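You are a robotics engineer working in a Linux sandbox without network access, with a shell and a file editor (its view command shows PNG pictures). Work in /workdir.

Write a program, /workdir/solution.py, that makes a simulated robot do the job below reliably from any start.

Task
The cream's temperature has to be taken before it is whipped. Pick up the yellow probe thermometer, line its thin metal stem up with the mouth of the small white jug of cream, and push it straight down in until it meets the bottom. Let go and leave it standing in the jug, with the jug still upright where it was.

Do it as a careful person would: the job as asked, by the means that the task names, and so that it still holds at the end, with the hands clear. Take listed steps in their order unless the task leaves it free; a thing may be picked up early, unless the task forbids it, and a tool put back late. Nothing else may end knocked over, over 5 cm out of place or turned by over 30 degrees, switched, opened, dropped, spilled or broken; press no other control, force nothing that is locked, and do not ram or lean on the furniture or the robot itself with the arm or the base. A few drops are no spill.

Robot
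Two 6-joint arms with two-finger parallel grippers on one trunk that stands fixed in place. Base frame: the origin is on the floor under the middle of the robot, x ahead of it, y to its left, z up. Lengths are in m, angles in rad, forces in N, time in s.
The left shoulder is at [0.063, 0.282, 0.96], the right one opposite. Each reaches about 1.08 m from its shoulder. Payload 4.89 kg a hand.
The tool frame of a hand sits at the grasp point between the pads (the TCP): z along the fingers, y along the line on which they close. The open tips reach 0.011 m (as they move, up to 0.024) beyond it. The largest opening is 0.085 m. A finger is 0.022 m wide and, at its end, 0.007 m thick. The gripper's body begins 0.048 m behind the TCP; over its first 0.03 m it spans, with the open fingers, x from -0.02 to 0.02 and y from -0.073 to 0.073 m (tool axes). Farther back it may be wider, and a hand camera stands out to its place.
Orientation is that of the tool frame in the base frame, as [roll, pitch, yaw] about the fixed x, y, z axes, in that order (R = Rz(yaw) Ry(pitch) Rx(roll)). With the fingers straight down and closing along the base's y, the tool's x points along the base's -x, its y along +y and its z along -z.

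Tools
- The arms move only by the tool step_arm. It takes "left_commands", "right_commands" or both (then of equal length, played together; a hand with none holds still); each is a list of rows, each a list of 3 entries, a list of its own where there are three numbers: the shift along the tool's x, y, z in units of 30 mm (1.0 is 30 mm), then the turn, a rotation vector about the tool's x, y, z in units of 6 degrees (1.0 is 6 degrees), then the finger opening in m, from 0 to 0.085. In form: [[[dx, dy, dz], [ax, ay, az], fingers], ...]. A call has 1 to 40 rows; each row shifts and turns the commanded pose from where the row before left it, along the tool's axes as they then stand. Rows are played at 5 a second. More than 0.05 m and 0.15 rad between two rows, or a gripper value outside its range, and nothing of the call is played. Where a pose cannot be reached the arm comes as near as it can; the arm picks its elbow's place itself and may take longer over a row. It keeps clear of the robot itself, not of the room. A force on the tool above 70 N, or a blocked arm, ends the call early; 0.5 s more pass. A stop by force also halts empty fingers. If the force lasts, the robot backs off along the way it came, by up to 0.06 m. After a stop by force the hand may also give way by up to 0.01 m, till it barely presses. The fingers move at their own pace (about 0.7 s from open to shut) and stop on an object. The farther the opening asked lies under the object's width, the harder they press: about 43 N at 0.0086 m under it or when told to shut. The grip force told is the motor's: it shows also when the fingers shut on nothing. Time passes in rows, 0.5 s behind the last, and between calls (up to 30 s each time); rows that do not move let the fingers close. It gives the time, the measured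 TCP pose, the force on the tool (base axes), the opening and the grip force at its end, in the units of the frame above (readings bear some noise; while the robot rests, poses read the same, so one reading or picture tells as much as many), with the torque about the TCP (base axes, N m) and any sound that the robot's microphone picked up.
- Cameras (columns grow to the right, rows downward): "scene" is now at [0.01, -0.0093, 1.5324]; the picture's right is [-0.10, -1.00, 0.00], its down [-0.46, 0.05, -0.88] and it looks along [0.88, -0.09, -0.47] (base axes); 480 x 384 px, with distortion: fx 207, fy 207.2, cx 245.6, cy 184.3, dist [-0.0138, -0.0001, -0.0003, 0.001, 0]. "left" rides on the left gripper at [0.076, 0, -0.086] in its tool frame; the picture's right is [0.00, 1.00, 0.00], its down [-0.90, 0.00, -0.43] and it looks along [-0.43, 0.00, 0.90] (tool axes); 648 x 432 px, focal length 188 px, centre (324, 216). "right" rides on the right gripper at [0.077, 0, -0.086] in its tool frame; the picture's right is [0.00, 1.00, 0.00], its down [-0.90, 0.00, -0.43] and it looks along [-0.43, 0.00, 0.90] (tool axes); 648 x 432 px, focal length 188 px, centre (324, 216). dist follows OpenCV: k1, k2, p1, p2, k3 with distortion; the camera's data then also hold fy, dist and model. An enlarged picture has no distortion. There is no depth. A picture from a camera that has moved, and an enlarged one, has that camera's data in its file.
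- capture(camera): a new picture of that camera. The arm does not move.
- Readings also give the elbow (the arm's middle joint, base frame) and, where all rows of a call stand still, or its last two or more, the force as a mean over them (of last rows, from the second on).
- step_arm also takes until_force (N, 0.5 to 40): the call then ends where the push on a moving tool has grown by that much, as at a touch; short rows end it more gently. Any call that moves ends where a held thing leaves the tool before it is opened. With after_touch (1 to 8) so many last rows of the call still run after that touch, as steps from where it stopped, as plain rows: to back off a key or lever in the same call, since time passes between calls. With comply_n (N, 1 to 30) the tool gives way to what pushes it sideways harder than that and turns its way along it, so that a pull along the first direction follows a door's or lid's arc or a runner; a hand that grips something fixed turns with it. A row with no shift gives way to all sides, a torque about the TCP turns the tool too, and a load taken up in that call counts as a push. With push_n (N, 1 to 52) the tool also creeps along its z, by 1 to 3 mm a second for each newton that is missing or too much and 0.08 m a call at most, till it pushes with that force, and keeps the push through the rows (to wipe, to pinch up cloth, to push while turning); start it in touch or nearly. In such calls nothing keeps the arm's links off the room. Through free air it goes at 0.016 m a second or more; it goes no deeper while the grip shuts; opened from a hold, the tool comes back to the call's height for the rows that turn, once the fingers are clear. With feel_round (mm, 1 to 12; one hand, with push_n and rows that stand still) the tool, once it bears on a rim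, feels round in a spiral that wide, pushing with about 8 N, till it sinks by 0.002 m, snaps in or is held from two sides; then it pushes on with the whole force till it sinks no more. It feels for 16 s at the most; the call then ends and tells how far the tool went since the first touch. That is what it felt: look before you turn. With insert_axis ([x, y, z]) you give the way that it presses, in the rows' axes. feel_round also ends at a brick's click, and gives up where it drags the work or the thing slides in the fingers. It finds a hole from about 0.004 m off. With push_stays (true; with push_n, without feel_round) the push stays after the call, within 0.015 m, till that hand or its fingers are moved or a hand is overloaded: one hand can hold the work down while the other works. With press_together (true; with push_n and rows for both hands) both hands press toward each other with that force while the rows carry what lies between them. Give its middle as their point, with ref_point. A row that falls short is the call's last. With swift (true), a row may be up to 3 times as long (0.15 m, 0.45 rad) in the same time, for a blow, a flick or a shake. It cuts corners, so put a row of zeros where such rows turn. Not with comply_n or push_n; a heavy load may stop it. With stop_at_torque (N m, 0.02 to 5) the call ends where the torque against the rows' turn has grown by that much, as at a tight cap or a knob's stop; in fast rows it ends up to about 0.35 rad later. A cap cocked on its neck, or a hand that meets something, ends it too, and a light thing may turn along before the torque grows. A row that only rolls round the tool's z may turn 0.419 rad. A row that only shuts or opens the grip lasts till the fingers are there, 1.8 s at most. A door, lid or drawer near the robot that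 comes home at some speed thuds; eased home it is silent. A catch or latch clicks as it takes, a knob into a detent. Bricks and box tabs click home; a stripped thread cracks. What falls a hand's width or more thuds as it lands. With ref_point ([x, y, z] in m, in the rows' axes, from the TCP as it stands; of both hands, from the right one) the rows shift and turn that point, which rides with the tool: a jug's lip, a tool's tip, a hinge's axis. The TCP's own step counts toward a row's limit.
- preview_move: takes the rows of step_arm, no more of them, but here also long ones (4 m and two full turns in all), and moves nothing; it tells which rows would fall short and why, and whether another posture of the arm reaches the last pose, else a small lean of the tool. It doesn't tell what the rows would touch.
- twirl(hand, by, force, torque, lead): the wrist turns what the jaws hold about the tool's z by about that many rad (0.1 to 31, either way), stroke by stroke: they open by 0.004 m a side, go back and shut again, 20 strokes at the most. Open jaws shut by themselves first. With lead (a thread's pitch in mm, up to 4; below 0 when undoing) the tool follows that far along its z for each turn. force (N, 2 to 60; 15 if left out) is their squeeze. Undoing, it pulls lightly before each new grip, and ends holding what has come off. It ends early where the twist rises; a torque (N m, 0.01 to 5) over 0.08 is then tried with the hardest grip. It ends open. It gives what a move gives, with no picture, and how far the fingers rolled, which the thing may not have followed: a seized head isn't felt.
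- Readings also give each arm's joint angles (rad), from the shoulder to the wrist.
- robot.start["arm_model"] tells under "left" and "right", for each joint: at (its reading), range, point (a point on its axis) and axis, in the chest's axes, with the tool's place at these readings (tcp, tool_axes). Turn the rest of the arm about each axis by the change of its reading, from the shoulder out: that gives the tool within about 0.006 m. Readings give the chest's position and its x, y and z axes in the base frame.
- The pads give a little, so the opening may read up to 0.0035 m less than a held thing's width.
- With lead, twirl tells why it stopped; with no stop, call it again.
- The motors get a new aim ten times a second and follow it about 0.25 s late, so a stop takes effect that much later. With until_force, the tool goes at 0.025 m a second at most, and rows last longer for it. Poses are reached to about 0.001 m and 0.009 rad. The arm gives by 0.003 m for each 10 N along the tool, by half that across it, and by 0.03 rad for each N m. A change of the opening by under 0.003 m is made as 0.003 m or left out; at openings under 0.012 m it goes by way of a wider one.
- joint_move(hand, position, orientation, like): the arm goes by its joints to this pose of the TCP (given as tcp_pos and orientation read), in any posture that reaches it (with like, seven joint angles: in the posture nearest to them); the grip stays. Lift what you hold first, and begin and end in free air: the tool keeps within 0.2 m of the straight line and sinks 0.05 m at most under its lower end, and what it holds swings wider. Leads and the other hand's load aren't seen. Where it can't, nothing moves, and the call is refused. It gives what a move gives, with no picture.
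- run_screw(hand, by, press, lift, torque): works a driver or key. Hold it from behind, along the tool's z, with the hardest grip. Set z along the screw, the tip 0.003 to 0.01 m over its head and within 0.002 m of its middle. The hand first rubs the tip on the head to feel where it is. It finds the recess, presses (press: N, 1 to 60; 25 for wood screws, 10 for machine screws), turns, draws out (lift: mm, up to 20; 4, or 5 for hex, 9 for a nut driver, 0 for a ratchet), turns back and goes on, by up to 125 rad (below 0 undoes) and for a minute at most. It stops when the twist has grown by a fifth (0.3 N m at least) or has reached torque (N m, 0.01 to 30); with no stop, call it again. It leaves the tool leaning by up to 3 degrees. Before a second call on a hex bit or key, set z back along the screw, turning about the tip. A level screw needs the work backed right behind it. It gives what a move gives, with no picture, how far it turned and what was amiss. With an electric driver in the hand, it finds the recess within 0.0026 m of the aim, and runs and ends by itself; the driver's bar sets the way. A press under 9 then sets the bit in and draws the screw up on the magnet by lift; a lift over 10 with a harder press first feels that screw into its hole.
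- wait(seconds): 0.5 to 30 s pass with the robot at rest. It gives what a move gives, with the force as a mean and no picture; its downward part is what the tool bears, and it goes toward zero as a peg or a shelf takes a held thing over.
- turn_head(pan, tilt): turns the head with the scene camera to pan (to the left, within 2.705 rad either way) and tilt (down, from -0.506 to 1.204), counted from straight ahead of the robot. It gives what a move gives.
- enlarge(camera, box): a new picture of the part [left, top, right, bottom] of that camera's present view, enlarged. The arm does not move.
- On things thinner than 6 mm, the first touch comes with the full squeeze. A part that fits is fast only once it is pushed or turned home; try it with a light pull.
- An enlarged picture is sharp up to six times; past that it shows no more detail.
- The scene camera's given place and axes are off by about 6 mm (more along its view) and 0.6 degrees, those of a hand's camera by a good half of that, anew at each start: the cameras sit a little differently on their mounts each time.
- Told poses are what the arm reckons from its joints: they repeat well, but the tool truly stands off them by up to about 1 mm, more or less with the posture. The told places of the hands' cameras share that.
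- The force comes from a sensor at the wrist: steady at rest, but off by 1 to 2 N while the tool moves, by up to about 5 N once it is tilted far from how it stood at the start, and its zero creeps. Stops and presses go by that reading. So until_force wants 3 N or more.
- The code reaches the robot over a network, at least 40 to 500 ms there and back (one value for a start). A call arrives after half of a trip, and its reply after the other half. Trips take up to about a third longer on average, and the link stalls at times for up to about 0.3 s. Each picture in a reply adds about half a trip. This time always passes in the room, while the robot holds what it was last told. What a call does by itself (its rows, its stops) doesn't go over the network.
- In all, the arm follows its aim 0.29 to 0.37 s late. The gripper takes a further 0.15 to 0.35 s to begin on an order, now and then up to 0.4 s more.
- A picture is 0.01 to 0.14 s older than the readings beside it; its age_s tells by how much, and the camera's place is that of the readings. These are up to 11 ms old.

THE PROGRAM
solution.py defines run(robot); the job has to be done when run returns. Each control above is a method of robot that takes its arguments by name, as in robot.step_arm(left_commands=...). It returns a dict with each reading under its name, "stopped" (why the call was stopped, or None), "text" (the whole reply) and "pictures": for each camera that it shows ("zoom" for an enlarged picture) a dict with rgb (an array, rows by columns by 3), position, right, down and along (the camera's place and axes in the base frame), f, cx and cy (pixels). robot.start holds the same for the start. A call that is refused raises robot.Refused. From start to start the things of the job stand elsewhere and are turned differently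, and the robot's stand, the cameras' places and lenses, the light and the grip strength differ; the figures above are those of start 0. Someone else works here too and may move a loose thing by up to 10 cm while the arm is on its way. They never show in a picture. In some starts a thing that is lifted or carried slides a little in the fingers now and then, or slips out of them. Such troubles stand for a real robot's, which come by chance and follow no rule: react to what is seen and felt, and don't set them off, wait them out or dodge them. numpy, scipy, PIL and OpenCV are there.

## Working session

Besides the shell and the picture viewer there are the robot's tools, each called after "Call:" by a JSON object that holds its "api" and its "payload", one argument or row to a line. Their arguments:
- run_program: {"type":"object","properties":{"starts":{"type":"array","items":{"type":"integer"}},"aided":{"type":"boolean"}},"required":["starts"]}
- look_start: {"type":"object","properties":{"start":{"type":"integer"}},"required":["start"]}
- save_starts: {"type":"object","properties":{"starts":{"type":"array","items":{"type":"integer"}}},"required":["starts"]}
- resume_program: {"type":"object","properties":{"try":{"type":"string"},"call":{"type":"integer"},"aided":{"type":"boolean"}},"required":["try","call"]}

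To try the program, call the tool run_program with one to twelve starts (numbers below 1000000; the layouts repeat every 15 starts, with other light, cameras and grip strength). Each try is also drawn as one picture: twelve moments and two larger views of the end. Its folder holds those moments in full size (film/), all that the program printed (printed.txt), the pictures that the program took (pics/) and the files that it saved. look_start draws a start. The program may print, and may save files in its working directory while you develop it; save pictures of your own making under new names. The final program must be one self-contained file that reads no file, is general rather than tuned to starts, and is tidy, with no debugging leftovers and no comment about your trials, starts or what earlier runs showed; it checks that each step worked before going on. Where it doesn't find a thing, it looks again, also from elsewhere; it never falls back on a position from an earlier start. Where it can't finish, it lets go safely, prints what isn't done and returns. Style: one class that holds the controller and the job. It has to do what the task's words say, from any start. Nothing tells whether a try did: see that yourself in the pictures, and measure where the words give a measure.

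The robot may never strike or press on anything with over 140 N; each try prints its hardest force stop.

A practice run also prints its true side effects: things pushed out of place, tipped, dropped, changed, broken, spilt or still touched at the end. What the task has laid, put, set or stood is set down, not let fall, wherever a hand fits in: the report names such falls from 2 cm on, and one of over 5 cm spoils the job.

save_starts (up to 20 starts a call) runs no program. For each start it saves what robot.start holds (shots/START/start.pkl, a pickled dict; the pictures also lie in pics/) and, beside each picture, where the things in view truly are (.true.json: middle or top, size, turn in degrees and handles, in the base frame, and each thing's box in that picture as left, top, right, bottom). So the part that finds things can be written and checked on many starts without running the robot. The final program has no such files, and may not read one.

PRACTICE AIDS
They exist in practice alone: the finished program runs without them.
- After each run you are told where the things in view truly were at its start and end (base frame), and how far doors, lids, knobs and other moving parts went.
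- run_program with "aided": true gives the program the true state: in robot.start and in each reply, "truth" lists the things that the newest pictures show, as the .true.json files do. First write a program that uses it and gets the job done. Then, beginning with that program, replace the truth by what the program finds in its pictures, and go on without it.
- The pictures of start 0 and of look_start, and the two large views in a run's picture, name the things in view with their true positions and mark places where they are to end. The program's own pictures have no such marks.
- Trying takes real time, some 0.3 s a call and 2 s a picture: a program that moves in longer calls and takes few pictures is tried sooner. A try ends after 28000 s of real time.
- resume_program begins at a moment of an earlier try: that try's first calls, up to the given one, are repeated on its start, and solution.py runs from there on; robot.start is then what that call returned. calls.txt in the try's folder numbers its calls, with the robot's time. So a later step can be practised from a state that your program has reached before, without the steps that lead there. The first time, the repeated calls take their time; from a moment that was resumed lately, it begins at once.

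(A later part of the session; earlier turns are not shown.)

```bash
cd /workdir && wc -l main.py && sed -n 1,420p main.py
```

```text
960 main.py
"""Stand the probe thermometer in the jug of cream.

The head camera surveys the counter and the hand cameras take the close looks.
One hand picks the thermometer up by its handle, turns it upright, pushes it
straight down to the bottom of the jug and eases it against the rim before
letting go, since it would topple the jug if it fell over by itself.  Where no
hand can do both the pick and the push, the thermometer is first laid down at a
handier place.

Poses are 4 x 4 matrices, singly or in stacks.  The thermometer's own frame sits
in the middle of its handle, with x toward the tip and y between the two faces
that the pads hold.  A "grip" is the thermometer's pose in the tool frame.
"""
import itertools

import cv2
import numpy as np
from scipy.optimize import least_squares
from scipy.spatial.transform import Rotation

UP = np.array([0.0, 0.0, 1.0])
HANDS = ("left", "right")
SIDE = {"left": -1.0, "right": 1.0}

# The robot's links, m.
SHOULDER = {"left": np.array([0.06, 0.42, 0.96]), "right": np.array([0.06, -0.42, 0.96])}
UPPER_ARM, FOREARM, WRIST_ASIDE, WRIST, HAND = 0.425, 0.392, 0.134, 0.1, 0.242
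FINGER_TIP, FINGER_HALF_WIDTH = 0.0235, 0.011
WIDE, AJAR, SHUT = 0.085, 0.055, 0.0

# Sizes of the things, m.  Round ones are (radius of the rim, height of the rim).
COUNTER_HEIGHT = 0.87
HANDLE_LENGTH, HANDLE_WIDTH, HANDLE_BEVEL, GROOVE_AT, TIP_AT = 0.13, 0.024, 0.004, 0.03, 0.195
JUG, DREDGER, BOWL = (0.043, 0.11), (0.034, 0.095), (0.115, 0.167)
JUG_FLOOR, JUG_WITH_HANDLE, WHIPPER_HEIGHT = 0.004, 0.085, 0.55
REST_FOOT, REST_LEAN = 0.033, np.radians(33.0)  # tip at the wall, stem at the opposite rim

HOVER = 0.03      # of the tip over the rim
STAND_OFF = 0.07  # of the fingers before a grasp and after a release
TOUCH = 4.0       # N
USABLE = 0.25     # least ease (see Job.ease) of a pose that is used


def unit(v):
    return v / np.linalg.norm(v, axis=-1, keepdims=True)


def dot(a, b):
    return (a * b).sum(-1)


def level(heading):
    """Horizontal unit vectors."""
    return np.stack([np.cos(heading), np.sin(heading), np.zeros_like(heading)], -1)


def frame(x, z, origin):
    x, z, origin = np.broadcast_arrays(x, z, origin)
    pose = np.zeros(x.shape[:-1] + (4, 4))
    pose[..., :3, :] = np.stack([x, np.cross(z, x), z, origin], -1)
    pose[..., 3, 3] = 1.0
    return pose


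def shifted(pose, by):
    """The pose moved by a vector of its parent frame."""
    return frame(pose[..., :3, 0], pose[..., :3, 2], pose[..., :3, 3] + by)


def backed(pose, by):
    """The tool pose drawn back along its fingers."""
    return shifted(pose, -by * pose[..., :3, 2])


def carry(pose, points):
    """Points of a frame, seen from its parent."""
    return points @ np.swapaxes(pose[..., :3, :3], -1, -2) + pose[..., None, :3, 3]


def difference(a, b):
    """Shift and rotation vector from pose a to pose b, in the axes of a."""
    step = np.linalg.inv(a) @ b
    return step[:3, 3], Rotation.from_matrix(step[:3, :3]).as_rotvec()


def near(a, b, metres, degrees):
    shift, turn = difference(a, b)
    return np.linalg.norm(shift) < metres and np.linalg.norm(turn) < np.radians(degrees)


class Job:
    """The controller and the job.  A RuntimeError means that the job cannot go on."""

    def __init__(self, robot):
        self.robot = robot
        self.now = robot.start
        self.fingers = {hand: WIDE for hand in HANDS}
        self.lens = dict(robot.start["pictures"])
        self.mount = {hand: np.linalg.inv(self.tool(hand)) @ self.eye_of(self.lens[hand]) for hand in HANDS}
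        self.head_fix = np.eye(3)
        self.counter = COUNTER_HEIGHT
        self.jug = self.dredger = self.bowl = None  # middles of their rims
        self.probe = None                           # pose of the thermometer while no hand has it
        self.holder = self.grip = None
        self.pushed_home = False
        self.random = np.random.default_rng(0)

    # ------------------------------------------------------------------ arm model

    @staticmethod
    def joints_for(hand, pose):
        """Joint angles, elbow up, for tool poses; NaN where they are out of reach."""
        side, x, z = SIDE[hand], pose[..., :3, 0], pose[..., :3, 2]
        wrist = pose[..., :3, 3] - HAND * z - SHOULDER[hand]
        with np.errstate(invalid="ignore", divide="ignore"):
            heading = (np.arctan2(wrist[..., 1], wrist[..., 0])
                       - np.arcsin(side * WRIST_ASIDE / np.hypot(wrist[..., 0], wrist[..., 1])))
            ahead, across = level(heading), level(heading + np.pi / 2)
            link = unit(np.cross(z, across))
            out, up = dot(wrist - WRIST * link, ahead), (wrist - WRIST * link)[..., 2]
            elbow = np.arccos((out ** 2 + up ** 2 - UPPER_ARM ** 2 - FOREARM ** 2) / (2 * UPPER_ARM * FOREARM))
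            lift = np.arctan2(out, up) - np.arctan2(FOREARM * np.sin(elbow), UPPER_ARM + FOREARM * np.cos(elbow))
            pitch = lift + elbow + np.pi / 2 - np.arctan2(dot(link, ahead), link[..., 2])
            swing = np.arccos(side * dot(z, across))
            roll = side * np.arctan2(-dot(x, np.cross(z, link)), -dot(x, link))
        return np.stack([side * heading, lift, elbow, pitch, swing, roll], -1)

    @staticmethod
    def posture(hand, joints):
        """The tool pose at these joint angles, and balls (middles, radii) that fill the arm and hand."""
        side = SIDE[hand]
        _, lift, elbow, pitch, swing, roll = np.moveaxis(joints[..., None], -2, 0)
        ahead, across = level(side * joints[..., 0]), level(side * joints[..., 0] + np.pi / 2)

        def slope(angle):
            return np.sin(angle) * ahead + np.cos(angle) * UP

        link = slope(lift + elbow - pitch + np.pi / 2)
        bend = SHOULDER[hand] + UPPER_ARM * slope(lift)
        cuff = bend + FOREARM * slope(lift + elbow)
        knuckle = cuff + side * WRIST_ASIDE * across
        z = side * np.cos(swing) * across + np.sin(swing) * np.cross(across, link)
        x = -np.cos(roll) * link - np.sin(side * roll) * np.cross(z, link)
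        tool = frame(x, z, knuckle + WRIST * link + HAND * z)
        arm = ([bend + t * (cuff - bend) for t in (0.3, 0.55, 0.7, 0.85)]
               + [cuff + side * t * across for t in (-0.012, 0.04, 0.09)]
               + [knuckle + t * link for t in (-0.02, 0.03, 0.065)])
        gripper = np.array([[0, 0, -0.262, 0.045], [0, 0, -0.21, 0.045], [0, 0, -0.16, 0.045],
                            [0, 0, -0.115, 0.045], [-0.04, 0, -0.115, 0.025], [0.076, 0, -0.095, 0.022],
                            [0, 0.04, -0.075, 0.028], [0, -0.04, -0.075, 0.028],
                            [0, 0.04, -0.04, 0.02], [0, -0.04, -0.04, 0.02],
                            [0, 0.028, 0.005, 0.015], [0, -0.028, 0.005, 0.015]])
        middles = np.concatenate([np.stack(arm, -2), carry(tool, gripper[:, :3])], -2)
        return tool, middles, np.concatenate([np.full(len(arm), 0.045), gripper[:, 3]])

    def columns(self):
        """Upright cylinders (x, y, radius, top) round the things that must not be touched."""
        found = []
        if self.jug is not None:
            found.append([*self.jug[:2], JUG_WITH_HANDLE, self.jug[2]])
        if self.dredger is not None:
            found.append([*self.dredger[:2], DREDGER[0] + 0.005, self.dredger[2]])
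        if self.bowl is not None:
            found.append([*self.bowl[:2], BOWL[0], self.counter + WHIPPER_HEIGHT])
            found.append([*self.bowl[:2], BOWL[0] + 0.03, self.counter + 0.03])
        return found

    def clearance(self, middles, radii, columns):
        """Room between balls and the columns or the bounds of the working space."""
        x, y, z = np.moveaxis(middles, -1, 0)
        side_bound = 0.585 if self.jug is None else max(0.585, self.jug[1] + 0.13)
        room = np.minimum(np.maximum(side_bound - y, 0.5 - x), np.maximum(1.53 - z, 0.8 - x))
        for cx, cy, radius, top in columns:
            aside, above = np.hypot(x - cx, y - cy) - radius, z - top
            outside = np.hypot(np.maximum(aside, 0), np.maximum(above, 0))
            room = np.minimum(room, np.where(outside > 0, outside, np.maximum(aside, above)))
        return room - radii

    def ease(self, hand, joints, grip=None, working=False):
        """How well the arm can stand at these angles: 1 with room to spare, 0 or less not at all.

        With a grip the thermometer in the hand counts too.  A working hand may have its
        fingers on the counter.
        """
        tool, middles, radii = self.posture(hand, joints)
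        columns = self.columns()
        if not working and self.probe is not None:
            columns += [[x, y, 0.015, z + 0.015] for x, y, z in carry(self.probe, self.spine())]
        if grip is not None:
            middles = np.concatenate([middles, carry(tool @ grip, self.spine())], -2)
            radii = np.concatenate([radii, np.where(self.spine()[:, 0] < HANDLE_LENGTH / 2, 0.015, 0.003)])
        over_counter = np.maximum(middles[..., 2] - self.counter, 0.55 - middles[..., 0]) - radii
        if working:
            over_counter = over_counter[..., radii > 0.021]
        room = np.minimum(self.clearance(middles, radii, columns).min(-1), over_counter.min(-1))
        _, _, elbow, pitch, swing, roll = np.moveaxis(joints, -1, 0)
        margins = [room / 0.05, (elbow - 0.08) / 0.5, (2.8 - elbow) / 0.2, (4.7 - pitch) / 0.3, (pitch + 1.1) / 0.3,
                   (np.sin(swing) - 0.3) / 0.3, (3.02 - np.abs(roll)) / 0.2, np.ones_like(room)]
        return np.nan_to_num(np.min(margins, 0), nan=-9.0)

    def work_ease(self, hand, *poses):
        """The least ease over tool poses that the hand passes in straight moves, one after the other."""
        joints = [self.joints_for(hand, pose) for pose in poses]
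        least = self.ease(hand, joints[0], working=True)
        for before, after in zip(joints, joints[1:]):
            least = np.minimum(least, self.ease(hand, after, working=True))
            least = np.where(np.abs(after - before)[..., 5] > np.pi, -9.0, least)
        return least

    @staticmethod
    def spine():
        """Points along the thermometer, in its own frame."""
        return np.linspace(-0.055, TIP_AT, 9)[:, None] * [1.0, 0.0, 0.0]

    # ------------------------------------------------------------------ moving

    def tool(self, hand):
        axes = Rotation.from_euler("xyz", self.now[hand + "_orientation"]).as_matrix()
        return frame(axes[:, 0], axes[:, 2], np.array(self.now[hand + "_tcp_pos"]))

    def play(self, hand, poses, **options):
        """Lead the tool through these poses.  False where the move was stopped."""
        rows = []
        for before, after in zip([self.tool(hand), *poses], poses):
            shift, turn = difference(before, after)
            rows.append([(shift / 0.03).tolist(), (turn / np.radians(6)).tolist(), self.fingers[hand]])
        for part in np.array_split(np.arange(len(rows)), (len(rows) + 39) // 40):
            self.now = self.robot.step_arm(**{hand + "_commands": [rows[i] for i in part]}, **options)
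            if self.now["stopped"]:
                return False
        return True

    def straight(self, hand, goal, step=0.02, **options):
        start = self.tool(hand)
        shift, turn = difference(start, goal)
        count = int(max(np.linalg.norm(shift) / step, np.linalg.norm(turn) / 0.06)) + 1
        shares = np.arange(1, count + 1)[:, None] / count
        axes = Rotation.from_rotvec(shares * turn).as_matrix()
        return self.play(hand, start @ frame(axes[..., 0], axes[..., 2], shares * shift), **options)

    def travel(self, hand, goal):
        """Go to a tool pose on a curve of the joints that keeps clear of everything known."""
        grip = self.grip if self.holder == hand else None
        start, end = self.joints_for(hand, self.tool(hand)), self.joints_for(hand, goal)
        if np.isnan(start).any():
            start = np.delete(self.now[hand + "_joint angles"], 2)

        def curve(bends, shares):
            t = shares[:, None]
            return start + t * (end - start) + 4 * t * (1 - t) * ((1 - t) * bends[..., :1, :] + t * bends[..., 1:, :])

        shares = np.linspace(0, 1, 33)
        wanted = np.interp(shares, [0, 0.25, 0.75, 1], [self.ease(hand, start, grip), 1, 1, self.ease(hand, end, grip)])
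        best = np.zeros((2, 6))
        for spread in (0.3, 0.2, 0.1, 0.05):
            bends = best + self.random.normal(0, spread, (250, 2, 6)) * self.random.random((250, 1, 1))
            bends[0] = best
            joints = curve(bends, shares)
            lack = np.maximum(wanted - self.ease(hand, joints, grip), 0).max(-1)
            cost = 3 * lack + 0.3 * np.linalg.norm(bends, axis=(1, 2))
            if grip is not None:
                load = (self.posture(hand, joints)[0] @ grip)[..., :3, 3]
                cost += 8 * np.maximum(self.front() - load[..., 0], 0).mean(-1) + 2 * load[..., 2].mean(-1)
            best = bends[cost.argmin()]
        if self.ease(hand, curve(best, shares), grip).min() < min(0.1, wanted[0] - 0.1):
            return False

        fine = np.linspace(0, 1, 400)
        poses = self.posture(hand, curve(best, fine))[0]
        moved = np.linalg.norm(np.diff(poses[:, :3, 3], axis=0), axis=1)
        turned = np.linalg.norm(np.diff(poses[:, :3, :3], axis=0), axis=(1, 2)) / np.sqrt(2)
        rows = np.concatenate([[0], np.cumsum(np.maximum(moved / 0.035, turned / 0.11))])
        count = int(1.25 * rows[-1]) + 2
        pace = np.cumsum(np.minimum(np.minimum(np.arange(1, count + 1), np.arange(count, 0, -1)), 3))
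        return self.play(hand, self.posture(hand, curve(best, np.interp(pace / pace[-1] * rows[-1], rows, fine)))[0])

    def set_fingers(self, hand, opening):
        self.fingers[hand] = opening
        self.now = self.robot.step_arm(**{hand + "_commands": [[[0, 0, 0], [0, 0, 0], opening]] * 3})

    @staticmethod
    def rest_pose(hand):
        """Drawn back, out of the head camera's view and the other arm's way."""
        return frame(level(np.pi), -UP, np.array([0.38, -0.47 * SIDE[hand], 1.2]))

    def park(self, hand):
        if near(self.tool(hand), self.rest_pose(hand), 0.03, 10):
            return
        self.fingers[hand] = WIDE
        if not self.travel(hand, self.rest_pose(hand)):
            self.straight(hand, shifted(backed(self.tool(hand), 0.03), 0.04 * UP), until_force=10)
            if not self.travel(hand, self.rest_pose(hand)):
                raise RuntimeError(f"the {hand} arm found no clear way back")

    # ------------------------------------------------------------------ cameras

    @staticmethod
    def eye_of(picture):
        return frame(unit(np.array(picture["right"])), unit(np.array(picture["along"])), np.array(picture["position"]))

    def eye(self, camera):
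        """The camera's pose, with what has been learnt about the error of its mount."""
        if camera in HANDS:
            return self.tool(camera) @ self.mount[camera]
        pose = self.eye_of(self.lens[camera])
        pose[:3, :3] = self.head_fix @ pose[:3, :3]
        return pose

    @staticmethod
    def project(picture, points):
        seen = (points - picture["eye"][:3, 3]) @ picture["eye"][:3, :3]
        return seen[..., :2] / np.maximum(seen[..., 2:], 0.01) * picture["f"] + [picture["cx"], picture["cy"]]

    @staticmethod
    def onto_level(picture, pixels, height):
        slopes = (pixels - [picture["cx"], picture["cy"]]) / picture["f"]
        rays = np.concatenate([slopes, np.ones_like(slopes[..., :1])], -1) @ picture["eye"][:3, :3].T
        return picture["eye"][:3, 3] + rays * (height - picture["eye"][2, 3]) / np.minimum(rays[..., 2:], -0.01)

    def view(self, camera, middle, reach):
        """An enlarged picture that takes in a box, reach to either side of its middle."""
        lens = dict(self.lens[camera], eye=self.eye(camera))
        full = np.array(lens["rgb"].shape[1::-1], float)
        pixels = self.project(lens, middle + np.array(list(itertools.product((-1, 1), repeat=3))) * reach)
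        low, high = np.clip(pixels.min(0), 0, full), np.clip(pixels.max(0), 0, full)
        size = full * np.clip(((high - low) / full).max(), 1 / 6, 0.9)
        corner = np.clip((low + high - size) / 2, 0, full - size)
        box = [int(v) for v in (*corner, *(corner + size))]
        picture = self.robot.enlarge(camera=camera, box=box)["pictures"]["zoom"]
        return dict(picture, eye=self.eye(camera))

    def panorama(self):
        """The whole counter from the head, put together from enlarged pictures."""
        tiles = [self.view("scene", np.array([0.93, y, self.counter + 0.08]), [0.28, 0.13, 0.09])
                 for y in (0.36, 0.04, -0.28, -0.55)]
        f = max(tile["f"] for tile in tiles)
        size = np.array(tiles[0]["rgb"].shape[1::-1])
        corners = np.array([(np.array([[0, 0], size]) - [t["cx"], t["cy"]]) * f / t["f"] for t in tiles])
        low, high = corners[:, 0].min(0), corners[:, 1].max(0)
        rgb = np.zeros((*(high - low).astype(int)[::-1], 3), np.uint8)
        for tile, (corner, _) in zip(tiles, corners):
            placing = np.column_stack([np.eye(2) * f / tile["f"], corner - low])
            cv2.warpAffine(tile["rgb"], placing, rgb.shape[1::-1], rgb, borderMode=cv2.BORDER_TRANSPARENT)
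        return {"rgb": rgb, "f": f, "cx": -low[0], "cy": -low[1], "eye": tiles[0]["eye"]}

    # ------------------------------------------------------------------ finding round things

    def find_rim(self, picture, shape, middle, reach, walls=0.0, avoid=None):
        """The middle of a level rim within a box, and the share of its outline that shows as an edge.

        walls is the weight of the two upright edges under the rim.
        """
        radius, height = shape
        scale = picture["f"] / np.linalg.norm(middle - picture["eye"][:3, 3])  # pixels per metre
        grey = np.log(picture["rgb"].astype(np.float32).mean(2) + 20)
        blur = max(0.8, 0.0006 * scale)
        grey = cv2.GaussianBlur(grey, (0, 0), blur)
        slope = np.dstack([cv2.Sobel(grey, cv2.CV_32F, 1, 0), cv2.Sobel(grey, cv2.CV_32F, 0, 1)]) * blur / 8
        angles = np.linspace(0, 2 * np.pi, 48, endpoint=False)

        def edge_share(points, tangents):
            pixels = self.project(picture, points)
            along = unit(self.project(picture, points + 0.001 * tangents) - pixels)
            seen = cv2.remap(slope, pixels.astype(np.float32), None, cv2.INTER_LINEAR)
            power = dot(seen, seen)
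            square = 1 - dot(seen, along) ** 2 / (power + 1e-12)
            return (power / (power + 0.01 ** 2) * (square ** 6 - 0.2) / 0.8).mean(-1)

        def score(middles):
            value = edge_share(middles[:, None] + radius * level(angles), level(angles + np.pi / 2))
            if walls:
                aside = unit(np.cross(middles - picture["eye"][:3, 3], UP))[:, None]
                drops = np.linspace(0.15, 0.85, 8)[:, None] * height * UP
                points = np.concatenate([middles[:, None] + s * radius * aside - drops for s in (-1, 1)], 1)
                value = (1 - walls) * value + walls * edge_share(points, UP)
            if avoid is not None:
                value[np.linalg.norm((middles - avoid)[:, :2], axis=1) < JUG[0] + radius - 0.015] = -1
            return value

        for step in (0.003, 0.0007):
            spans = [np.arange(-(r // step), r // step + 1) * step for r in reach]
            middles = middle + np.stack(np.meshgrid(*spans), -1).reshape(-1, 3)
            values = np.concatenate([score(part) for part in np.array_split(middles, len(middles) // 5000 + 1)])
            middle, reach = middles[values.argmax()], np.minimum(reach, 0.004)
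        return middles[values > values.max() - 0.02].mean(0), values.max()

    def find_on_counter(self, picture, shape, x, y, reach, least, **options):
        middle = np.array([x, y, self.counter + shape[1]])
        middle, share = self.find_rim(picture, shape, middle, [*reach, 0.0], **options)
        return middle if share > least else None

    def find_jug(self, picture, x, y, reach):
        return self.find_on_counter(picture, JUG, x, y, reach, 0.42)

    def jug_from_head(self):
        """Where the head now sees the jug, near its last place; None if it doesn't."""
        picture = self.view("scene", self.jug - 0.02 * UP, [0.16, 0.16, 0.03])
        return self.find_jug(picture, *self.jug[:2], (0.13, 0.13))

    # ------------------------------------------------------------------ finding the thermometer

    def yellow(self, picture):
        """The pixels of the yellow handle, without its dimmer mirror images; None if there are too few."""
        rgb = cv2.GaussianBlur(picture["rgb"].astype(np.float32), (0, 0), 0.8)
        red, green, blue = np.moveaxis(rgb, -1, 0)
        strength = (np.minimum(red, green) - blue) / (rgb.max(2) + 80) * (green < 1.15 * red)
        peak = cv2.blur(strength, (5, 5)).max()
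        if peak < 0.22:
            return None
        mask = (strength > 0.62 * peak).astype(np.uint8)
        gap = max(3, int(0.2 * np.sqrt(mask.sum())))
        _, labels = cv2.connectedComponents(cv2.dilate(mask, np.ones((gap, gap), np.uint8)))
        weights = np.bincount(labels.ravel(), (mask * strength ** 2).ravel())
        pixels = np.argwhere((labels == weights.argmax()) & (mask > 0))[:, ::-1].astype(np.float32)
        return pixels if len(pixels) > 30 else None

    def silhouette(self, picture, pose):
        """The outline that the handle has in a picture when it is at this pose."""
        half = np.array([HANDLE_LENGTH, HANDLE_WIDTH, HANDLE_WIDTH]) / 2 - HANDLE_BEVEL * (1 - np.eye(3))
        corners = (np.array(list(itertools.product((-1, 1), repeat=3)))[:, None] * half).reshape(-1, 3)
```

```bash
cd /workdir && sed -n 420,1000p main.py
```

```text
        corners = (np.array(list(itertools.product((-1, 1), repeat=3)))[:, None] * half).reshape(-1, 3)
        pixels = self.project(picture, carry(pose, corners))
        return pixels[cv2.convexHull(pixels.astype(np.float32), returnPoints=False)[:, 0]]

    def overlap(self, picture, pixels, pose):
        """Shared area of the yellow patch and the handle's outline, as a share of the larger."""
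        seen, model = cv2.convexHull(pixels), self.silhouette(picture, pose).astype(np.float32)
        return cv2.intersectConvexConvex(seen, model)[0] / max(cv2.contourArea(seen), cv2.contourArea(model), 1.0)

    def fit_handle(self, picture, pixels, pose_at, spread):
        """The pose pose_at(v) whose outline fits the yellow patch, for a small v of the given spread."""
        hull = cv2.convexHull(pixels)[:, 0]
        hull = np.vstack([hull, hull[:1]])
        walked = np.concatenate([[0], np.cumsum(np.linalg.norm(np.diff(hull, axis=0), axis=1))])
        stops = np.linspace(0, walked[-1], 160, endpoint=False)
        outline = np.column_stack([np.interp(stops, walked, hull[:, k]) for k in (0, 1)])
        scale = picture["f"] / np.linalg.norm(pose_at(np.zeros(len(spread)))[:3, 3] - picture["eye"][:3, 3])

        def misfit(v):
            corners = self.silhouette(picture, pose_at(v * spread))
            normals = unit((np.roll(corners, -1, 0) - corners)[:, ::-1] * [1, -1])
            outside = (outline @ normals.T - dot(corners, normals)).max(1) + 0.5
            return np.concatenate([outside / scale / 0.001, v])

        v = np.zeros(len(spread))
        for loss in ("soft_l1", "cauchy"):
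            v = least_squares(misfit, v, loss=loss, diff_step=None, max_nfev=40).x
        return pose_at(v * spread)

    def lying(self, x, y, heading):
        x, y, heading = np.broadcast_arrays(x, y, heading)
        return frame(level(heading), UP, np.stack([x, y, np.full(x.shape, self.counter + HANDLE_WIDTH / 2)], -1))

    def upright(self, tip, heading):
        """The thermometer standing on its tip, with its frame's z turned toward a heading."""
        return frame(-UP, level(heading), tip + TIP_AT * UP)

    def leaning(self, heading, toward, share=1.0, first_tip=None):
        """The thermometer in the jug, this share of the way from upright to resting on the rim."""
        floor = self.jug + (JUG_FLOOR - JUG[1]) * UP
        first_tip = floor if first_tip is None else first_tip
        lean, way = REST_LEAN * share, level(toward)
        tip = first_tip + min(1.0, 1.2 * share) * (floor - REST_FOOT * way - first_tip) * [1, 1, 0]
        axis = np.cos(lean) * UP + np.sin(lean) * way
        face = level(heading)
        face = face + dot(face, way)[..., None] * ((np.cos(lean) - 1) * way - np.sin(lean) * UP)
        return frame(-axis, face, tip + 0.002 * np.sin(lean) * UP + TIP_AT * axis)

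    def find_lying(self, picture, pixels):
        """The thermometer flat on the counter, either way round, and how well that fits."""
        points = self.onto_level(picture, pixels, self.counter + 0.8 * HANDLE_WIDTH)[:, :2]
        (x, y), (length, width), angle = cv2.minAreaRect(points.astype(np.float32) * 1000)
        heading = np.radians(angle + (90 if width > length else 0))
        pose = self.fit_handle(picture, pixels, lambda v: self.lying(x / 1000 + v[0], y / 1000 + v[1], heading + v[2]),
                               np.array([0.02, 0.02, 0.3]))
        return pose, self.overlap(picture, pixels, pose)

    def find_leaning(self, picture, pixels):
        """The thermometer resting in the jug, and how well that fits."""
        ways = np.radians(np.arange(0, 360, 3.0))
        toward = ways[np.argmax([self.overlap(picture, pixels, pose) for pose in self.leaning(ways, ways)])]
        pose = self.fit_handle(picture, pixels, lambda v: shifted(self.leaning(toward + v[3], toward + v[0]),
                                                                  [v[1], v[2], 0]), np.array([0.1, 0.001, 0.001, 0.5]))
        return pose, self.overlap(picture, pixels, pose)

    def stem_sign(self, picture, pose):
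        """Evidence that the stem leaves the handle at its +x end: a thin line there, and the groove near it."""
        grey = np.log(cv2.GaussianBlur(picture["rgb"].astype(np.float32), (0, 0), 0.7) + 20)

        def sample(along, aside, above):
            points = np.stack(np.broadcast_arrays(along[:, None], aside, above), -1)
            pixels = self.project(picture, carry(pose, points)).astype(np.float32)
            return cv2.remap(grey, pixels, None, cv2.INTER_LINEAR, borderMode=cv2.BORDER_REPLICATE).mean(-1)

        evidence = []
        for end in (1, -1):
            along, aside = np.linspace(0.075, 0.15, 40), np.arange(-0.012, 0.0121, 0.0005)
            line = 0.0
            for slant in np.linspace(-0.06, 0.06, 9):
                strip = sample(end * along, aside + slant * (along[:, None] - 0.065), 0.0)
                ridge = np.abs(strip[:, 7:-7] - (strip[:, :-14] + strip[:, 14:]) / 2)
                ridge -= np.abs(strip[:, :-14] - strip[:, 14:]) / 2
                line = max(line, np.percentile(ridge, 35, axis=0).max())
            top = sample(end * np.arange(0.012, 0.048, 0.0005), np.linspace(-0.005, 0.005, 7), HANDLE_WIDTH / 2).mean(1)
            groove = ((top[:-20] + top[20:]) / 2 - top[10:-10]).max()
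            evidence.append(np.sqrt(line) + np.sqrt(max(groove, 0.0)))
        return evidence[0] - evidence[1]

    def find_probe(self, picture, close=True):
        """The pose of the thermometer on the counter or in the jug; None if it isn't seen well enough."""
        pixels = self.yellow(picture)
        if pixels is None:
            return None
        pose, fit = self.find_lying(picture, pixels)
        if self.jug is not None:
            in_jug, jug_fit = self.find_leaning(picture, pixels)
            if jug_fit > max(fit - 0.05, 0.55):
                return in_jug
        if close and fit < 0.6:
            return None
        return pose if self.stem_sign(picture, pose) > 0 else pose @ np.diag([-1.0, -1.0, 1.0, 1.0])

    @staticmethod
    def is_in_jug(pose):
        return pose[2, 0] < -0.5

    def holding(self):
        return abs(self.now[self.holder + "_opening"] - HANDLE_WIDTH) < 0.005

    def seen_grip(self, picture):
        """The thermometer's pose in the tool frame as the holding hand's camera shows it, or None."""
        pixels = self.yellow(picture)
        if pixels is None:
            return None
        tool = self.tool(self.holder)

        def pose_at(v):
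            axes = Rotation.from_rotvec([0, v[3], 0]).as_matrix()
            return tool @ self.grip @ frame(axes[:, 0], axes[:, 2], v[:3])

        pose = self.fit_handle(picture, pixels, pose_at, np.array([0.02, 0.003, 0.01, 0.2]))
        return np.linalg.inv(tool) @ pose if self.overlap(picture, pixels, pose) > 0.6 else None

    def hand_view(self):
        return self.view(self.holder, (self.tool(self.holder) @ self.grip)[:3, 3], 0.2)

    def check_grip(self, picture=None):
        """Follow a slide of the thermometer in the fingers.  False if it is no longer held."""
        if self.holding():
            seen = self.seen_grip(picture or self.hand_view())
            if seen is None:
                return True
            if not near(self.grip, seen, 0.002, 2.0):
                self.grip = shifted(seen, [0, -seen[1, 3], 0])
            return True
        hand, self.holder, self.grip = self.holder, None, None
        self.set_fingers(hand, AJAR)
        return False

    # ------------------------------------------------------------------ looking round

    def front(self):
        """An x that is surely over the counter: as near as anything was seen standing on it."""
        feet = [thing[0] - shape[0] for thing, shape in ((self.jug, JUG), (self.dredger, DREDGER), (self.bowl, BOWL))
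                if thing is not None]
        return min(feet, default=0.8) + 0.02

    def look_at(self, target, reach, hands=HANDS, tried=0):
        """Bring a hand's camera over a point, as steeply as it reaches, and take a picture."""
        pitch, swing, away = (v.reshape(-1, 1) for v in np.meshgrid(
            np.radians([0, 15, 30, 45, 60]), np.radians([-45, -20, 0, 20, 45]), [0.14, 0.18, 0.24]))
        options = []
        for hand in hands:
            out = target - SHOULDER[hand]
            ahead = level(np.arctan2(out[1], out[0]) + swing[:, 0])
            z, x = np.sin(pitch) * ahead - np.cos(pitch) * UP, -np.cos(pitch) * ahead - np.sin(pitch) * UP
            poses = frame(x, z, target - (away + 0.05 * tried) * z - (0.04 - 0.05 * tried) * x)
            ease = self.ease(hand, self.joints_for(hand, poses))
            merit = (np.minimum(ease, 0.9) - (0.4 * pitch + 0.1 * np.abs(swing) + away)[:, 0]
                     - 0.1 * np.linalg.norm(target - self.tool(hand)[:3, 3]))
            options += [(m, hand, pose) for m, e, pose in zip(merit, ease, poses) if e > 0.4]
        for _, hand, pose in sorted(options, key=lambda option: -option[0])[:4]:
            self.park(HANDS[hand == "left"])
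            self.fingers[hand] = WIDE
            if self.travel(hand, pose):
                return self.view(hand, target, [reach, reach, 0.0])
        return None

    def looks(self, guess, height, reach):
        """Pictures, each with the point it is aimed at: twice at a guessed place, then along the counter."""
        places = [] if guess is None else [(guess, 0), (guess, 1)]
        places += [(np.array([x, y, height]), 1) for x, y in ((0.85, 0.3), (0.85, 0.0), (0.85, -0.22), (1.05, 0.15))]
        for target, tried in places:
            picture = self.look_at(target, reach + 0.08 * tried, tried=tried)
            if picture is not None:
                yield target, picture

    def survey(self):
        """Find the things from the head, with both arms out of the way."""
        for hand in HANDS:
            self.park(hand)
        self.lens["scene"] = self.robot.capture(camera="scene")["pictures"]["scene"]
        picture = self.panorama()
        self.jug = self.find_jug(picture, 0.93, 0.1, (0.3, 0.45))
        self.find_obstacles(picture)
        self.probe = self.find_probe(picture, close=False)
        return picture

    def find_obstacles(self, picture):
        self.dredger = self.find_on_counter(picture, DREDGER, 0.95, 0.05, (0.3, 0.45), 0.42, walls=0.4, avoid=self.jug)
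        bowl = self.find_on_counter(picture, BOWL, 0.9, -0.45, (0.2, 0.18), 0.25)
        self.bowl = self.bowl if bowl is None else bowl

    def measure_jug(self, picture):
        """Measure the jug from a hand, and turn the head camera's axes so that it agrees."""
        from_head = self.jug
        for target, close in self.looks(from_head, self.counter + JUG[1], 0.17):
            self.jug = self.find_jug(close, *target[:2], (0.2, 0.2))
            if self.jug is not None:
                break
            self.jug = from_head
        else:
            raise RuntimeError("the jug was not found standing upright")
        if from_head is not None and np.linalg.norm(self.jug - from_head) < 0.05:
            eye = self.eye("scene")[:3, 3]
            turn = Rotation.from_rotvec(np.cross(unit(from_head - eye), unit(self.jug - eye)))
            self.head_fix = turn.as_matrix() @ self.head_fix
        self.find_obstacles(dict(picture, eye=self.eye("scene")))

    def measure_probe(self):
        guess = None if self.probe is None else self.probe[:3, 3]
        for _, picture in self.looks(guess, self.counter, 0.2):
            pose = self.find_probe(picture)
            if pose is not None:
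                self.probe = pose
                return
        raise RuntimeError("the thermometer was not found")

    # ------------------------------------------------------------------ planning

    @staticmethod
    def grip_for(tilt, along):
        """Fingers tilted toward the tip, camera on the tip's side, finger ends just off the counter."""
        height = FINGER_TIP * np.cos(tilt) + FINGER_HALF_WIDTH * abs(np.sin(tilt)) + 0.002 - HANDLE_WIDTH / 2
        z = np.array([np.sin(tilt), 0.0, -np.cos(tilt)])
        x = np.array([np.cos(tilt), 0.0, np.sin(tilt)])
        return np.linalg.inv(frame(x, z, np.array([along - height * np.tan(tilt), 0.0, height])))

    def grasp_ease(self, hand, probe, grip):
        pose = probe @ np.linalg.inv(grip)
        return self.work_ease(hand, backed(pose, STAND_OFF), pose, shifted(pose, STAND_OFF * UP))

    def plan_push(self, hand, grip, headings=None):
        """The best way to put the thermometer in the jug: (merit, its heading, the way that it will lean)."""
        headings = np.radians(np.arange(90, 271, 7.5)) if headings is None else headings
        heading, toward = np.meshgrid(headings, np.radians(np.arange(0, 360, 15.0)), indexing="ij")
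        toward = toward + heading
        to_tool = np.linalg.inv(grip)
        above = self.upright(self.jug + HOVER * UP, heading[:, :1]) @ to_tool
        way = [self.leaning(heading, toward, share) @ to_tool for share in (0.0, 0.5, 1.0)]
        ease = self.work_ease(hand, above, *way, backed(way[-1], STAND_OFF))

        _, middles, radii = self.posture(hand, self.joints_for(hand, above))
        sight = unit(self.eye("scene")[:3, 3] - self.jug)
        off_sight = (np.linalg.norm(np.cross(middles - self.jug, sight), axis=-1) - radii).min(-1)
        hidden = np.clip(1 - np.nan_to_num(off_sight) / 0.04, 0, 1.5)
        merit = np.where(ease > USABLE, ease - 0.25 * hidden + 0.05 * np.cos(4 * (toward - heading)), -9.0)
        best = np.unravel_index(merit.argmax(), merit.shape)
        return merit[best], heading[best], toward[best]

    def final_grips(self):
        """(merit, hand, grip) of the grips with which the thermometer can be pushed into the jug."""
        found = []
        for hand, tilt, along in itertools.product(HANDS, (5, 12, 20, 30, 40), (-0.012, 0.012)):
            grip = self.grip_for(np.radians(tilt), along)
            merit = self.plan_push(hand, grip)[0]
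            if merit > -9:
                found.append((merit - 0.003 * abs(tilt - 25) - 2 * (along + 0.012), hand, grip))
        return found

    def plan_lay_down(self, hand, grip, finals):
        """A free place on the counter where this grip can lay the thermometer and a final one can take it."""
        x, y, heading = np.meshgrid(self.front() + np.arange(0.02, 0.2, 0.04), np.arange(-0.2, 0.31, 0.05),
                                    np.radians(np.arange(0, 360, 15.0)))
        places = self.lying(x.ravel(), y.ravel(), heading.ravel())
        spine = carry(places, self.spine())
        room = self.clearance(spine, 0.015, self.columns()).min(-1)
        places = places[(room > 0.04) & (spine[..., 0].min(-1) > self.front() - 0.02)]
        merit = self.grasp_ease(hand, places, grip)
        places, merit = places[merit > USABLE], merit[merit > USABLE]
        if not len(places):
            return -9.0, None
        if finals:
            onward = [(self.grasp_ease(taker, places, final), worth) for worth, taker, final in finals]
            merit = np.minimum(merit, np.max([np.where(e > USABLE, np.minimum(e, w), -9.0) for e, w in onward], 0))
        held = self.probe if self.holder is None else self.tool(hand) @ grip
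        merit = (merit - 0.3 * np.linalg.norm(places[:, :3, 3] - held[:3, 3], axis=1)
                 + 0.05 * places[:, :3, 0] @ held[:3, 0])
        return merit.max(), places[merit.argmax()]

    def plan_grasp(self):
        """(hand, grip, roll): a grasp that leads to the jug, or else one to lay the thermometer elsewhere."""
        finals = self.final_grips()
        if not finals:
            raise RuntimeError("no hand reaches the jug")
        if self.is_in_jug(self.probe):
            return self.plan_grasp_in_jug(finals)
        direct = [(min(ease, worth), hand, grip) for worth, hand, grip in finals
                  for ease in [self.grasp_ease(hand, self.probe, grip)] if ease > USABLE]
        if direct:
            return max(direct, key=lambda option: option[0])[1:] + (True,)

        firsts = []
        for hand, tilt, along, way in itertools.product(HANDS, range(-55, 56, 5), (-0.012, 0.012, 0.035), (1, -1)):
            grip = np.diag([way, way, 1.0, 1.0]) @ self.grip_for(np.radians(tilt), along)
            ease = self.grasp_ease(hand, self.probe, grip)
            if ease > USABLE and way * tilt > -35:
                firsts.append((min(ease, 0.8) - 0.006 * abs(tilt) - 2 * abs(along), hand, grip))
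        for _, hand, grip in sorted(firsts, key=lambda option: -option[0])[:8]:
            if self.plan_lay_down(hand, grip, finals)[0] > -5:
                return hand, grip, False
        raise RuntimeError("no hand reaches the thermometer")

    def plan_grasp_in_jug(self, finals):
        """Take the resting thermometer by whichever faces suit: it turns freely on its tip."""
        toward = np.arctan2(-self.probe[1, 0], -self.probe[0, 0])
        headings = np.radians(np.arange(90, 271, 7.5))
        options = []
        for worth, hand, grip in finals:
            way = [self.leaning(headings, toward, share) @ np.linalg.inv(grip) for share in (1.0, 0.5, 0.0)]
            ease = self.work_ease(hand, backed(way[0], STAND_OFF), *way, shifted(way[-1], (JUG[1] + HOVER) * UP))
            options += [(min(e, worth), hand, grip, h) for e, h in zip(ease, headings) if e > USABLE]
        if not options:
            raise RuntimeError("the thermometer stands in the jug unpressed, and no hand reaches it")
        _, hand, grip, heading = max(options, key=lambda option: option[0])
        self.probe = self.leaning(heading, toward)
        return hand, grip, True

    # ------------------------------------------------------------------ the steps of the job

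    def pick_up(self, hand, grip):
        """Grasp the thermometer and lift it.  False if it wasn't where it was thought, or isn't held."""
        in_jug = self.is_in_jug(self.probe)
        self.park(HANDS[hand == "left"])
        self.fingers[hand] = AJAR
        if not self.travel(hand, backed(self.probe @ np.linalg.inv(grip), STAND_OFF)):
            return False
        seen = self.find_probe(self.view(hand, self.probe[:3, 3], 0.2))
        if seen is None or np.linalg.norm(seen[:3, 3] - self.probe[:3, 3]) > 0.025 \
                or seen[:3, 0] @ self.probe[:3, 0] < np.cos(np.radians(12)):
            return False
        face = self.probe[:3, 2]
        self.probe = frame(seen[:3, 0], unit(face - (face @ seen[:3, 0]) * seen[:3, 0]), seen[:3, 3])
        goal = self.probe @ np.linalg.inv(grip)
        self.straight(hand, backed(goal, STAND_OFF - 0.01))
        arrived = self.straight(hand, backed(goal, 0.0 if in_jug else 0.004), 0.006, until_force=TOUCH)
        if arrived and not in_jug:
            arrived = self.feel_counter(hand, goal)
        if arrived:
            self.set_fingers(hand, SHUT)
            self.holder, self.grip = hand, np.linalg.inv(self.tool(hand)) @ self.probe
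            if self.holding() and self.learn_grip(in_jug):
                self.probe = None
                return self.lift_out() if in_jug else self.lift()
            self.holder = self.grip = None
            self.set_fingers(hand, AJAR)
        self.straight(hand, backed(self.tool(hand), STAND_OFF))
        return False

    def feel_counter(self, hand, goal):
        """Touch the counter with the open fingers and rise by what they lengthen in shutting."""
        if self.straight(hand, shifted(goal, -0.016 * UP), 0.002, until_force=TOUCH):
            return False
        height = self.tool(hand)[2, 3] - goal[2, 3] + 0.0055
        if abs(height) > 0.008:
            return False
        return self.straight(hand, shifted(goal, height * UP), 0.004)

    def learn_grip(self, in_jug):
        """Measure how the handle sits between the pads, and what that tells about the camera's mount."""
        hand = self.holder
        axis = unit(self.grip[:3, 0] * [1, 0, 1])
        across = np.array([0.0, np.sign(self.grip[1, 1]), 0.0])
        known = self.grip = frame(axis, np.cross(axis, across), self.grip[:3, 3] * [1, 0, 1])
        seen = self.seen_grip(self.hand_view())
        if seen is None:
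            return False
        slid = (seen[:3, 3] - known[:3, 3]) @ axis
        if in_jug:
            self.grip = shifted(seen, [0, -seen[1, 3], 0])
        elif near(shifted(known, slid * axis), seen, 0.012, 6.0):
            self.grip = shifted(known, slid * axis)
            self.mount[hand] = self.grip @ np.linalg.inv(seen) @ self.mount[hand]
        else:
            return False
        return abs(slid) < 0.02

    def lift(self):
        self.straight(self.holder, shifted(self.tool(self.holder), STAND_OFF * UP), 0.012)
        return self.check_grip()

    def lift_out(self):
        """Turn the resting thermometer upright on its tip and draw it out of the jug."""
        hand, held = self.holder, self.tool(self.holder) @ self.grip
        toward = np.arctan2(-held[1, 0], -held[0, 0])
        face = Rotation.from_rotvec(-REST_LEAN * level(toward + np.pi / 2)).apply(held[:3, 2])
        heading = np.arctan2(face[1], face[0])
        way = [shifted(self.leaning(heading, toward, share), 0.004 * UP) for share in np.linspace(0.95, 0, 16)]
        self.play(hand, np.array(way) @ np.linalg.inv(self.grip))
        if self.check_grip():
            self.straight(hand, shifted(self.tool(hand), (JUG[1] + HOVER - 0.01) * UP), 0.012)
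        return self.holder is not None and self.check_grip()

    def lay_down(self, finals):
        """Lay the held thermometer on the counter, where one of the final grips can take it."""
        hand = self.holder
        for _ in range(3):
            merit, place = self.plan_lay_down(hand, self.grip, finals)
            if merit < -5:
                merit, place = self.plan_lay_down(hand, self.grip, None)
            if place is None:
                return
            arrived = self.travel(hand, shifted(place @ np.linalg.inv(self.grip), STAND_OFF * UP))
            if not self.check_grip():
                return
            if arrived:
                break
        else:
            return
        self.straight(hand, shifted(place @ np.linalg.inv(self.grip), 0.02 * UP), 0.012)
        if not self.check_grip():
            return
        goal = place @ np.linalg.inv(self.grip)
        self.straight(hand, shifted(goal, 0.012 * UP), 0.005)
        self.straight(hand, shifted(goal, -0.012 * UP), 0.002, until_force=TOUCH)
        self.let_go(place)

    def let_go(self, place):
        hand, self.holder, self.grip, self.probe = self.holder, None, None, place
        for opening in (HANDLE_WIDTH + 0.004, HANDLE_WIDTH + 0.01, AJAR):
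            self.set_fingers(hand, opening)
        self.straight(hand, backed(self.tool(hand), STAND_OFF), 0.01)

    def line_up(self):
        """Hold the stem upright over the mouth of the jug, as the head sees it now.  Gives the heading."""
        hand, heading = self.holder, None
        for _ in range(8):
            seen = self.jug_from_head()
            if seen is not None and np.linalg.norm(seen - self.jug) > 0.006:
                self.jug, heading = seen, None
            if heading is not None:
                goal = self.upright(self.jug + HOVER * UP, heading)
                off = carry(self.tool(hand) @ self.grip, self.spine()) - carry(goal, self.spine())
                if np.linalg.norm(off, axis=1).max() < 0.004:
                    return heading
            merit, heading, _ = self.plan_push(hand, self.grip)
            if merit < -5:
                return None
            self.travel(hand, self.upright(self.jug + HOVER * UP, heading) @ np.linalg.inv(self.grip))
            if not self.check_grip():
                return None
        return None

    def push_in(self):
        """Push the upright thermometer straight down till it meets something.  True if that is the jug's bottom."""
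        hand, top = self.holder, self.tool(self.holder)
        depth = HOVER + JUG[1] - JUG_FLOOR
        if self.straight(hand, shifted(top, (0.015 - depth) * UP), 0.008, until_force=TOUCH):
            touched = not self.straight(hand, shifted(top, (-0.012 - depth) * UP), 0.002, until_force=TOUCH)
        else:
            touched = True
        picture = self.hand_view() if self.holding() else None
        if not self.check_grip(picture):
            return False
        tip = carry(self.tool(hand) @ self.grip, self.spine())[-1]
        if touched and abs(tip[2] - self.counter - JUG_FLOOR) < 0.01:
            rim, share = self.find_rim(picture, JUG, np.array([*tip[:2], self.jug[2]]), [0.024, 0.024, 0.006])
            if share > 0.35:
                self.jug = np.array([*rim[:2], self.jug[2]])
                seat = self.tool(hand)
                self.straight(hand, shifted(seat, -0.003 * UP), 0.001)
                self.straight(hand, seat, 0.002)
                self.grip = self.grip @ shifted(np.eye(4), [tip[2] - self.counter - JUG_FLOOR, 0, 0])
                return True
        self.straight(hand, top, 0.012)
        self.check_grip()
        return False

    def rest_on_rim(self, heading):
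        """With the tip on the bottom, ease the stem against the rim and let go."""
        hand = self.holder
        merit, _, toward = self.plan_push(hand, self.grip, np.array([heading]))
        if merit < -5:
            self.straight(hand, shifted(self.tool(hand), (JUG[1] + HOVER) * UP), 0.012)
            return False
        tip = carry(self.tool(hand) @ self.grip, self.spine())[-1] - 0.0005 * UP
        way = np.array([self.leaning(heading, toward, share, tip) for share in np.linspace(0, 1, 25)[1:]])
        self.straight(hand, way[0] @ np.linalg.inv(self.grip), 0.005)
        if not self.play(hand, way[1:] @ np.linalg.inv(self.grip)) or not self.holding():
            self.check_grip()
            return False
        self.let_go(way[-1])
        return True

    def put_in_jug(self):
        for _ in range(3):
            heading = self.line_up()
            if heading is not None and self.push_in():
                return self.rest_on_rim(heading)
            if heading is None or self.holder is None:
                break
        return False

    def work(self):
        self.now = self.robot.turn_head(pan=0.0, tilt=0.58)
        for hand in HANDS:
            self.straight(hand, self.rest_pose(hand), 0.03)
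        for _ in range(10):
            left_at = self.jug
            picture = self.survey()
            if self.pushed_home and self.probe is not None and self.is_in_jug(self.probe):
                if np.linalg.norm(self.jug - left_at) > 0.02:
                    raise RuntimeError("the thermometer stands in the jug, but the jug has moved")
                return
            if left_at is None or self.jug is None or np.linalg.norm(self.jug - left_at) > 0.01:
                self.measure_jug(picture)
            self.measure_probe()
            if self.pushed_home and self.is_in_jug(self.probe):
                return
            self.pushed_home = False
            hand, grip, to_jug = self.plan_grasp()
            if self.pick_up(hand, grip) and to_jug:
                self.pushed_home = self.put_in_jug()
            if self.holder is not None:
                self.lay_down(self.final_grips())
            if self.holder is not None:
                raise RuntimeError("no free place was found to lay the thermometer down")
        raise RuntimeError("too many attempts failed")

    def run(self):
        try:
            self.work()
            trouble = None
        except (RuntimeError, self.robot.Refused) as error:
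            trouble = error
        try:
            if self.holder is not None:
                self.lay_down(None)
            for hand in HANDS:
                if hand != self.holder:
                    self.park(hand)
        except (RuntimeError, self.robot.Refused) as error:
            trouble = trouble or error
        if trouble is None:
            print("Done: the thermometer stands on the bottom of the jug, resting against its rim.")
        else:
            print(f"Not done: the thermometer was not left standing in the jug as asked ({trouble}).")


def run(robot):
    Job(robot).run()
```

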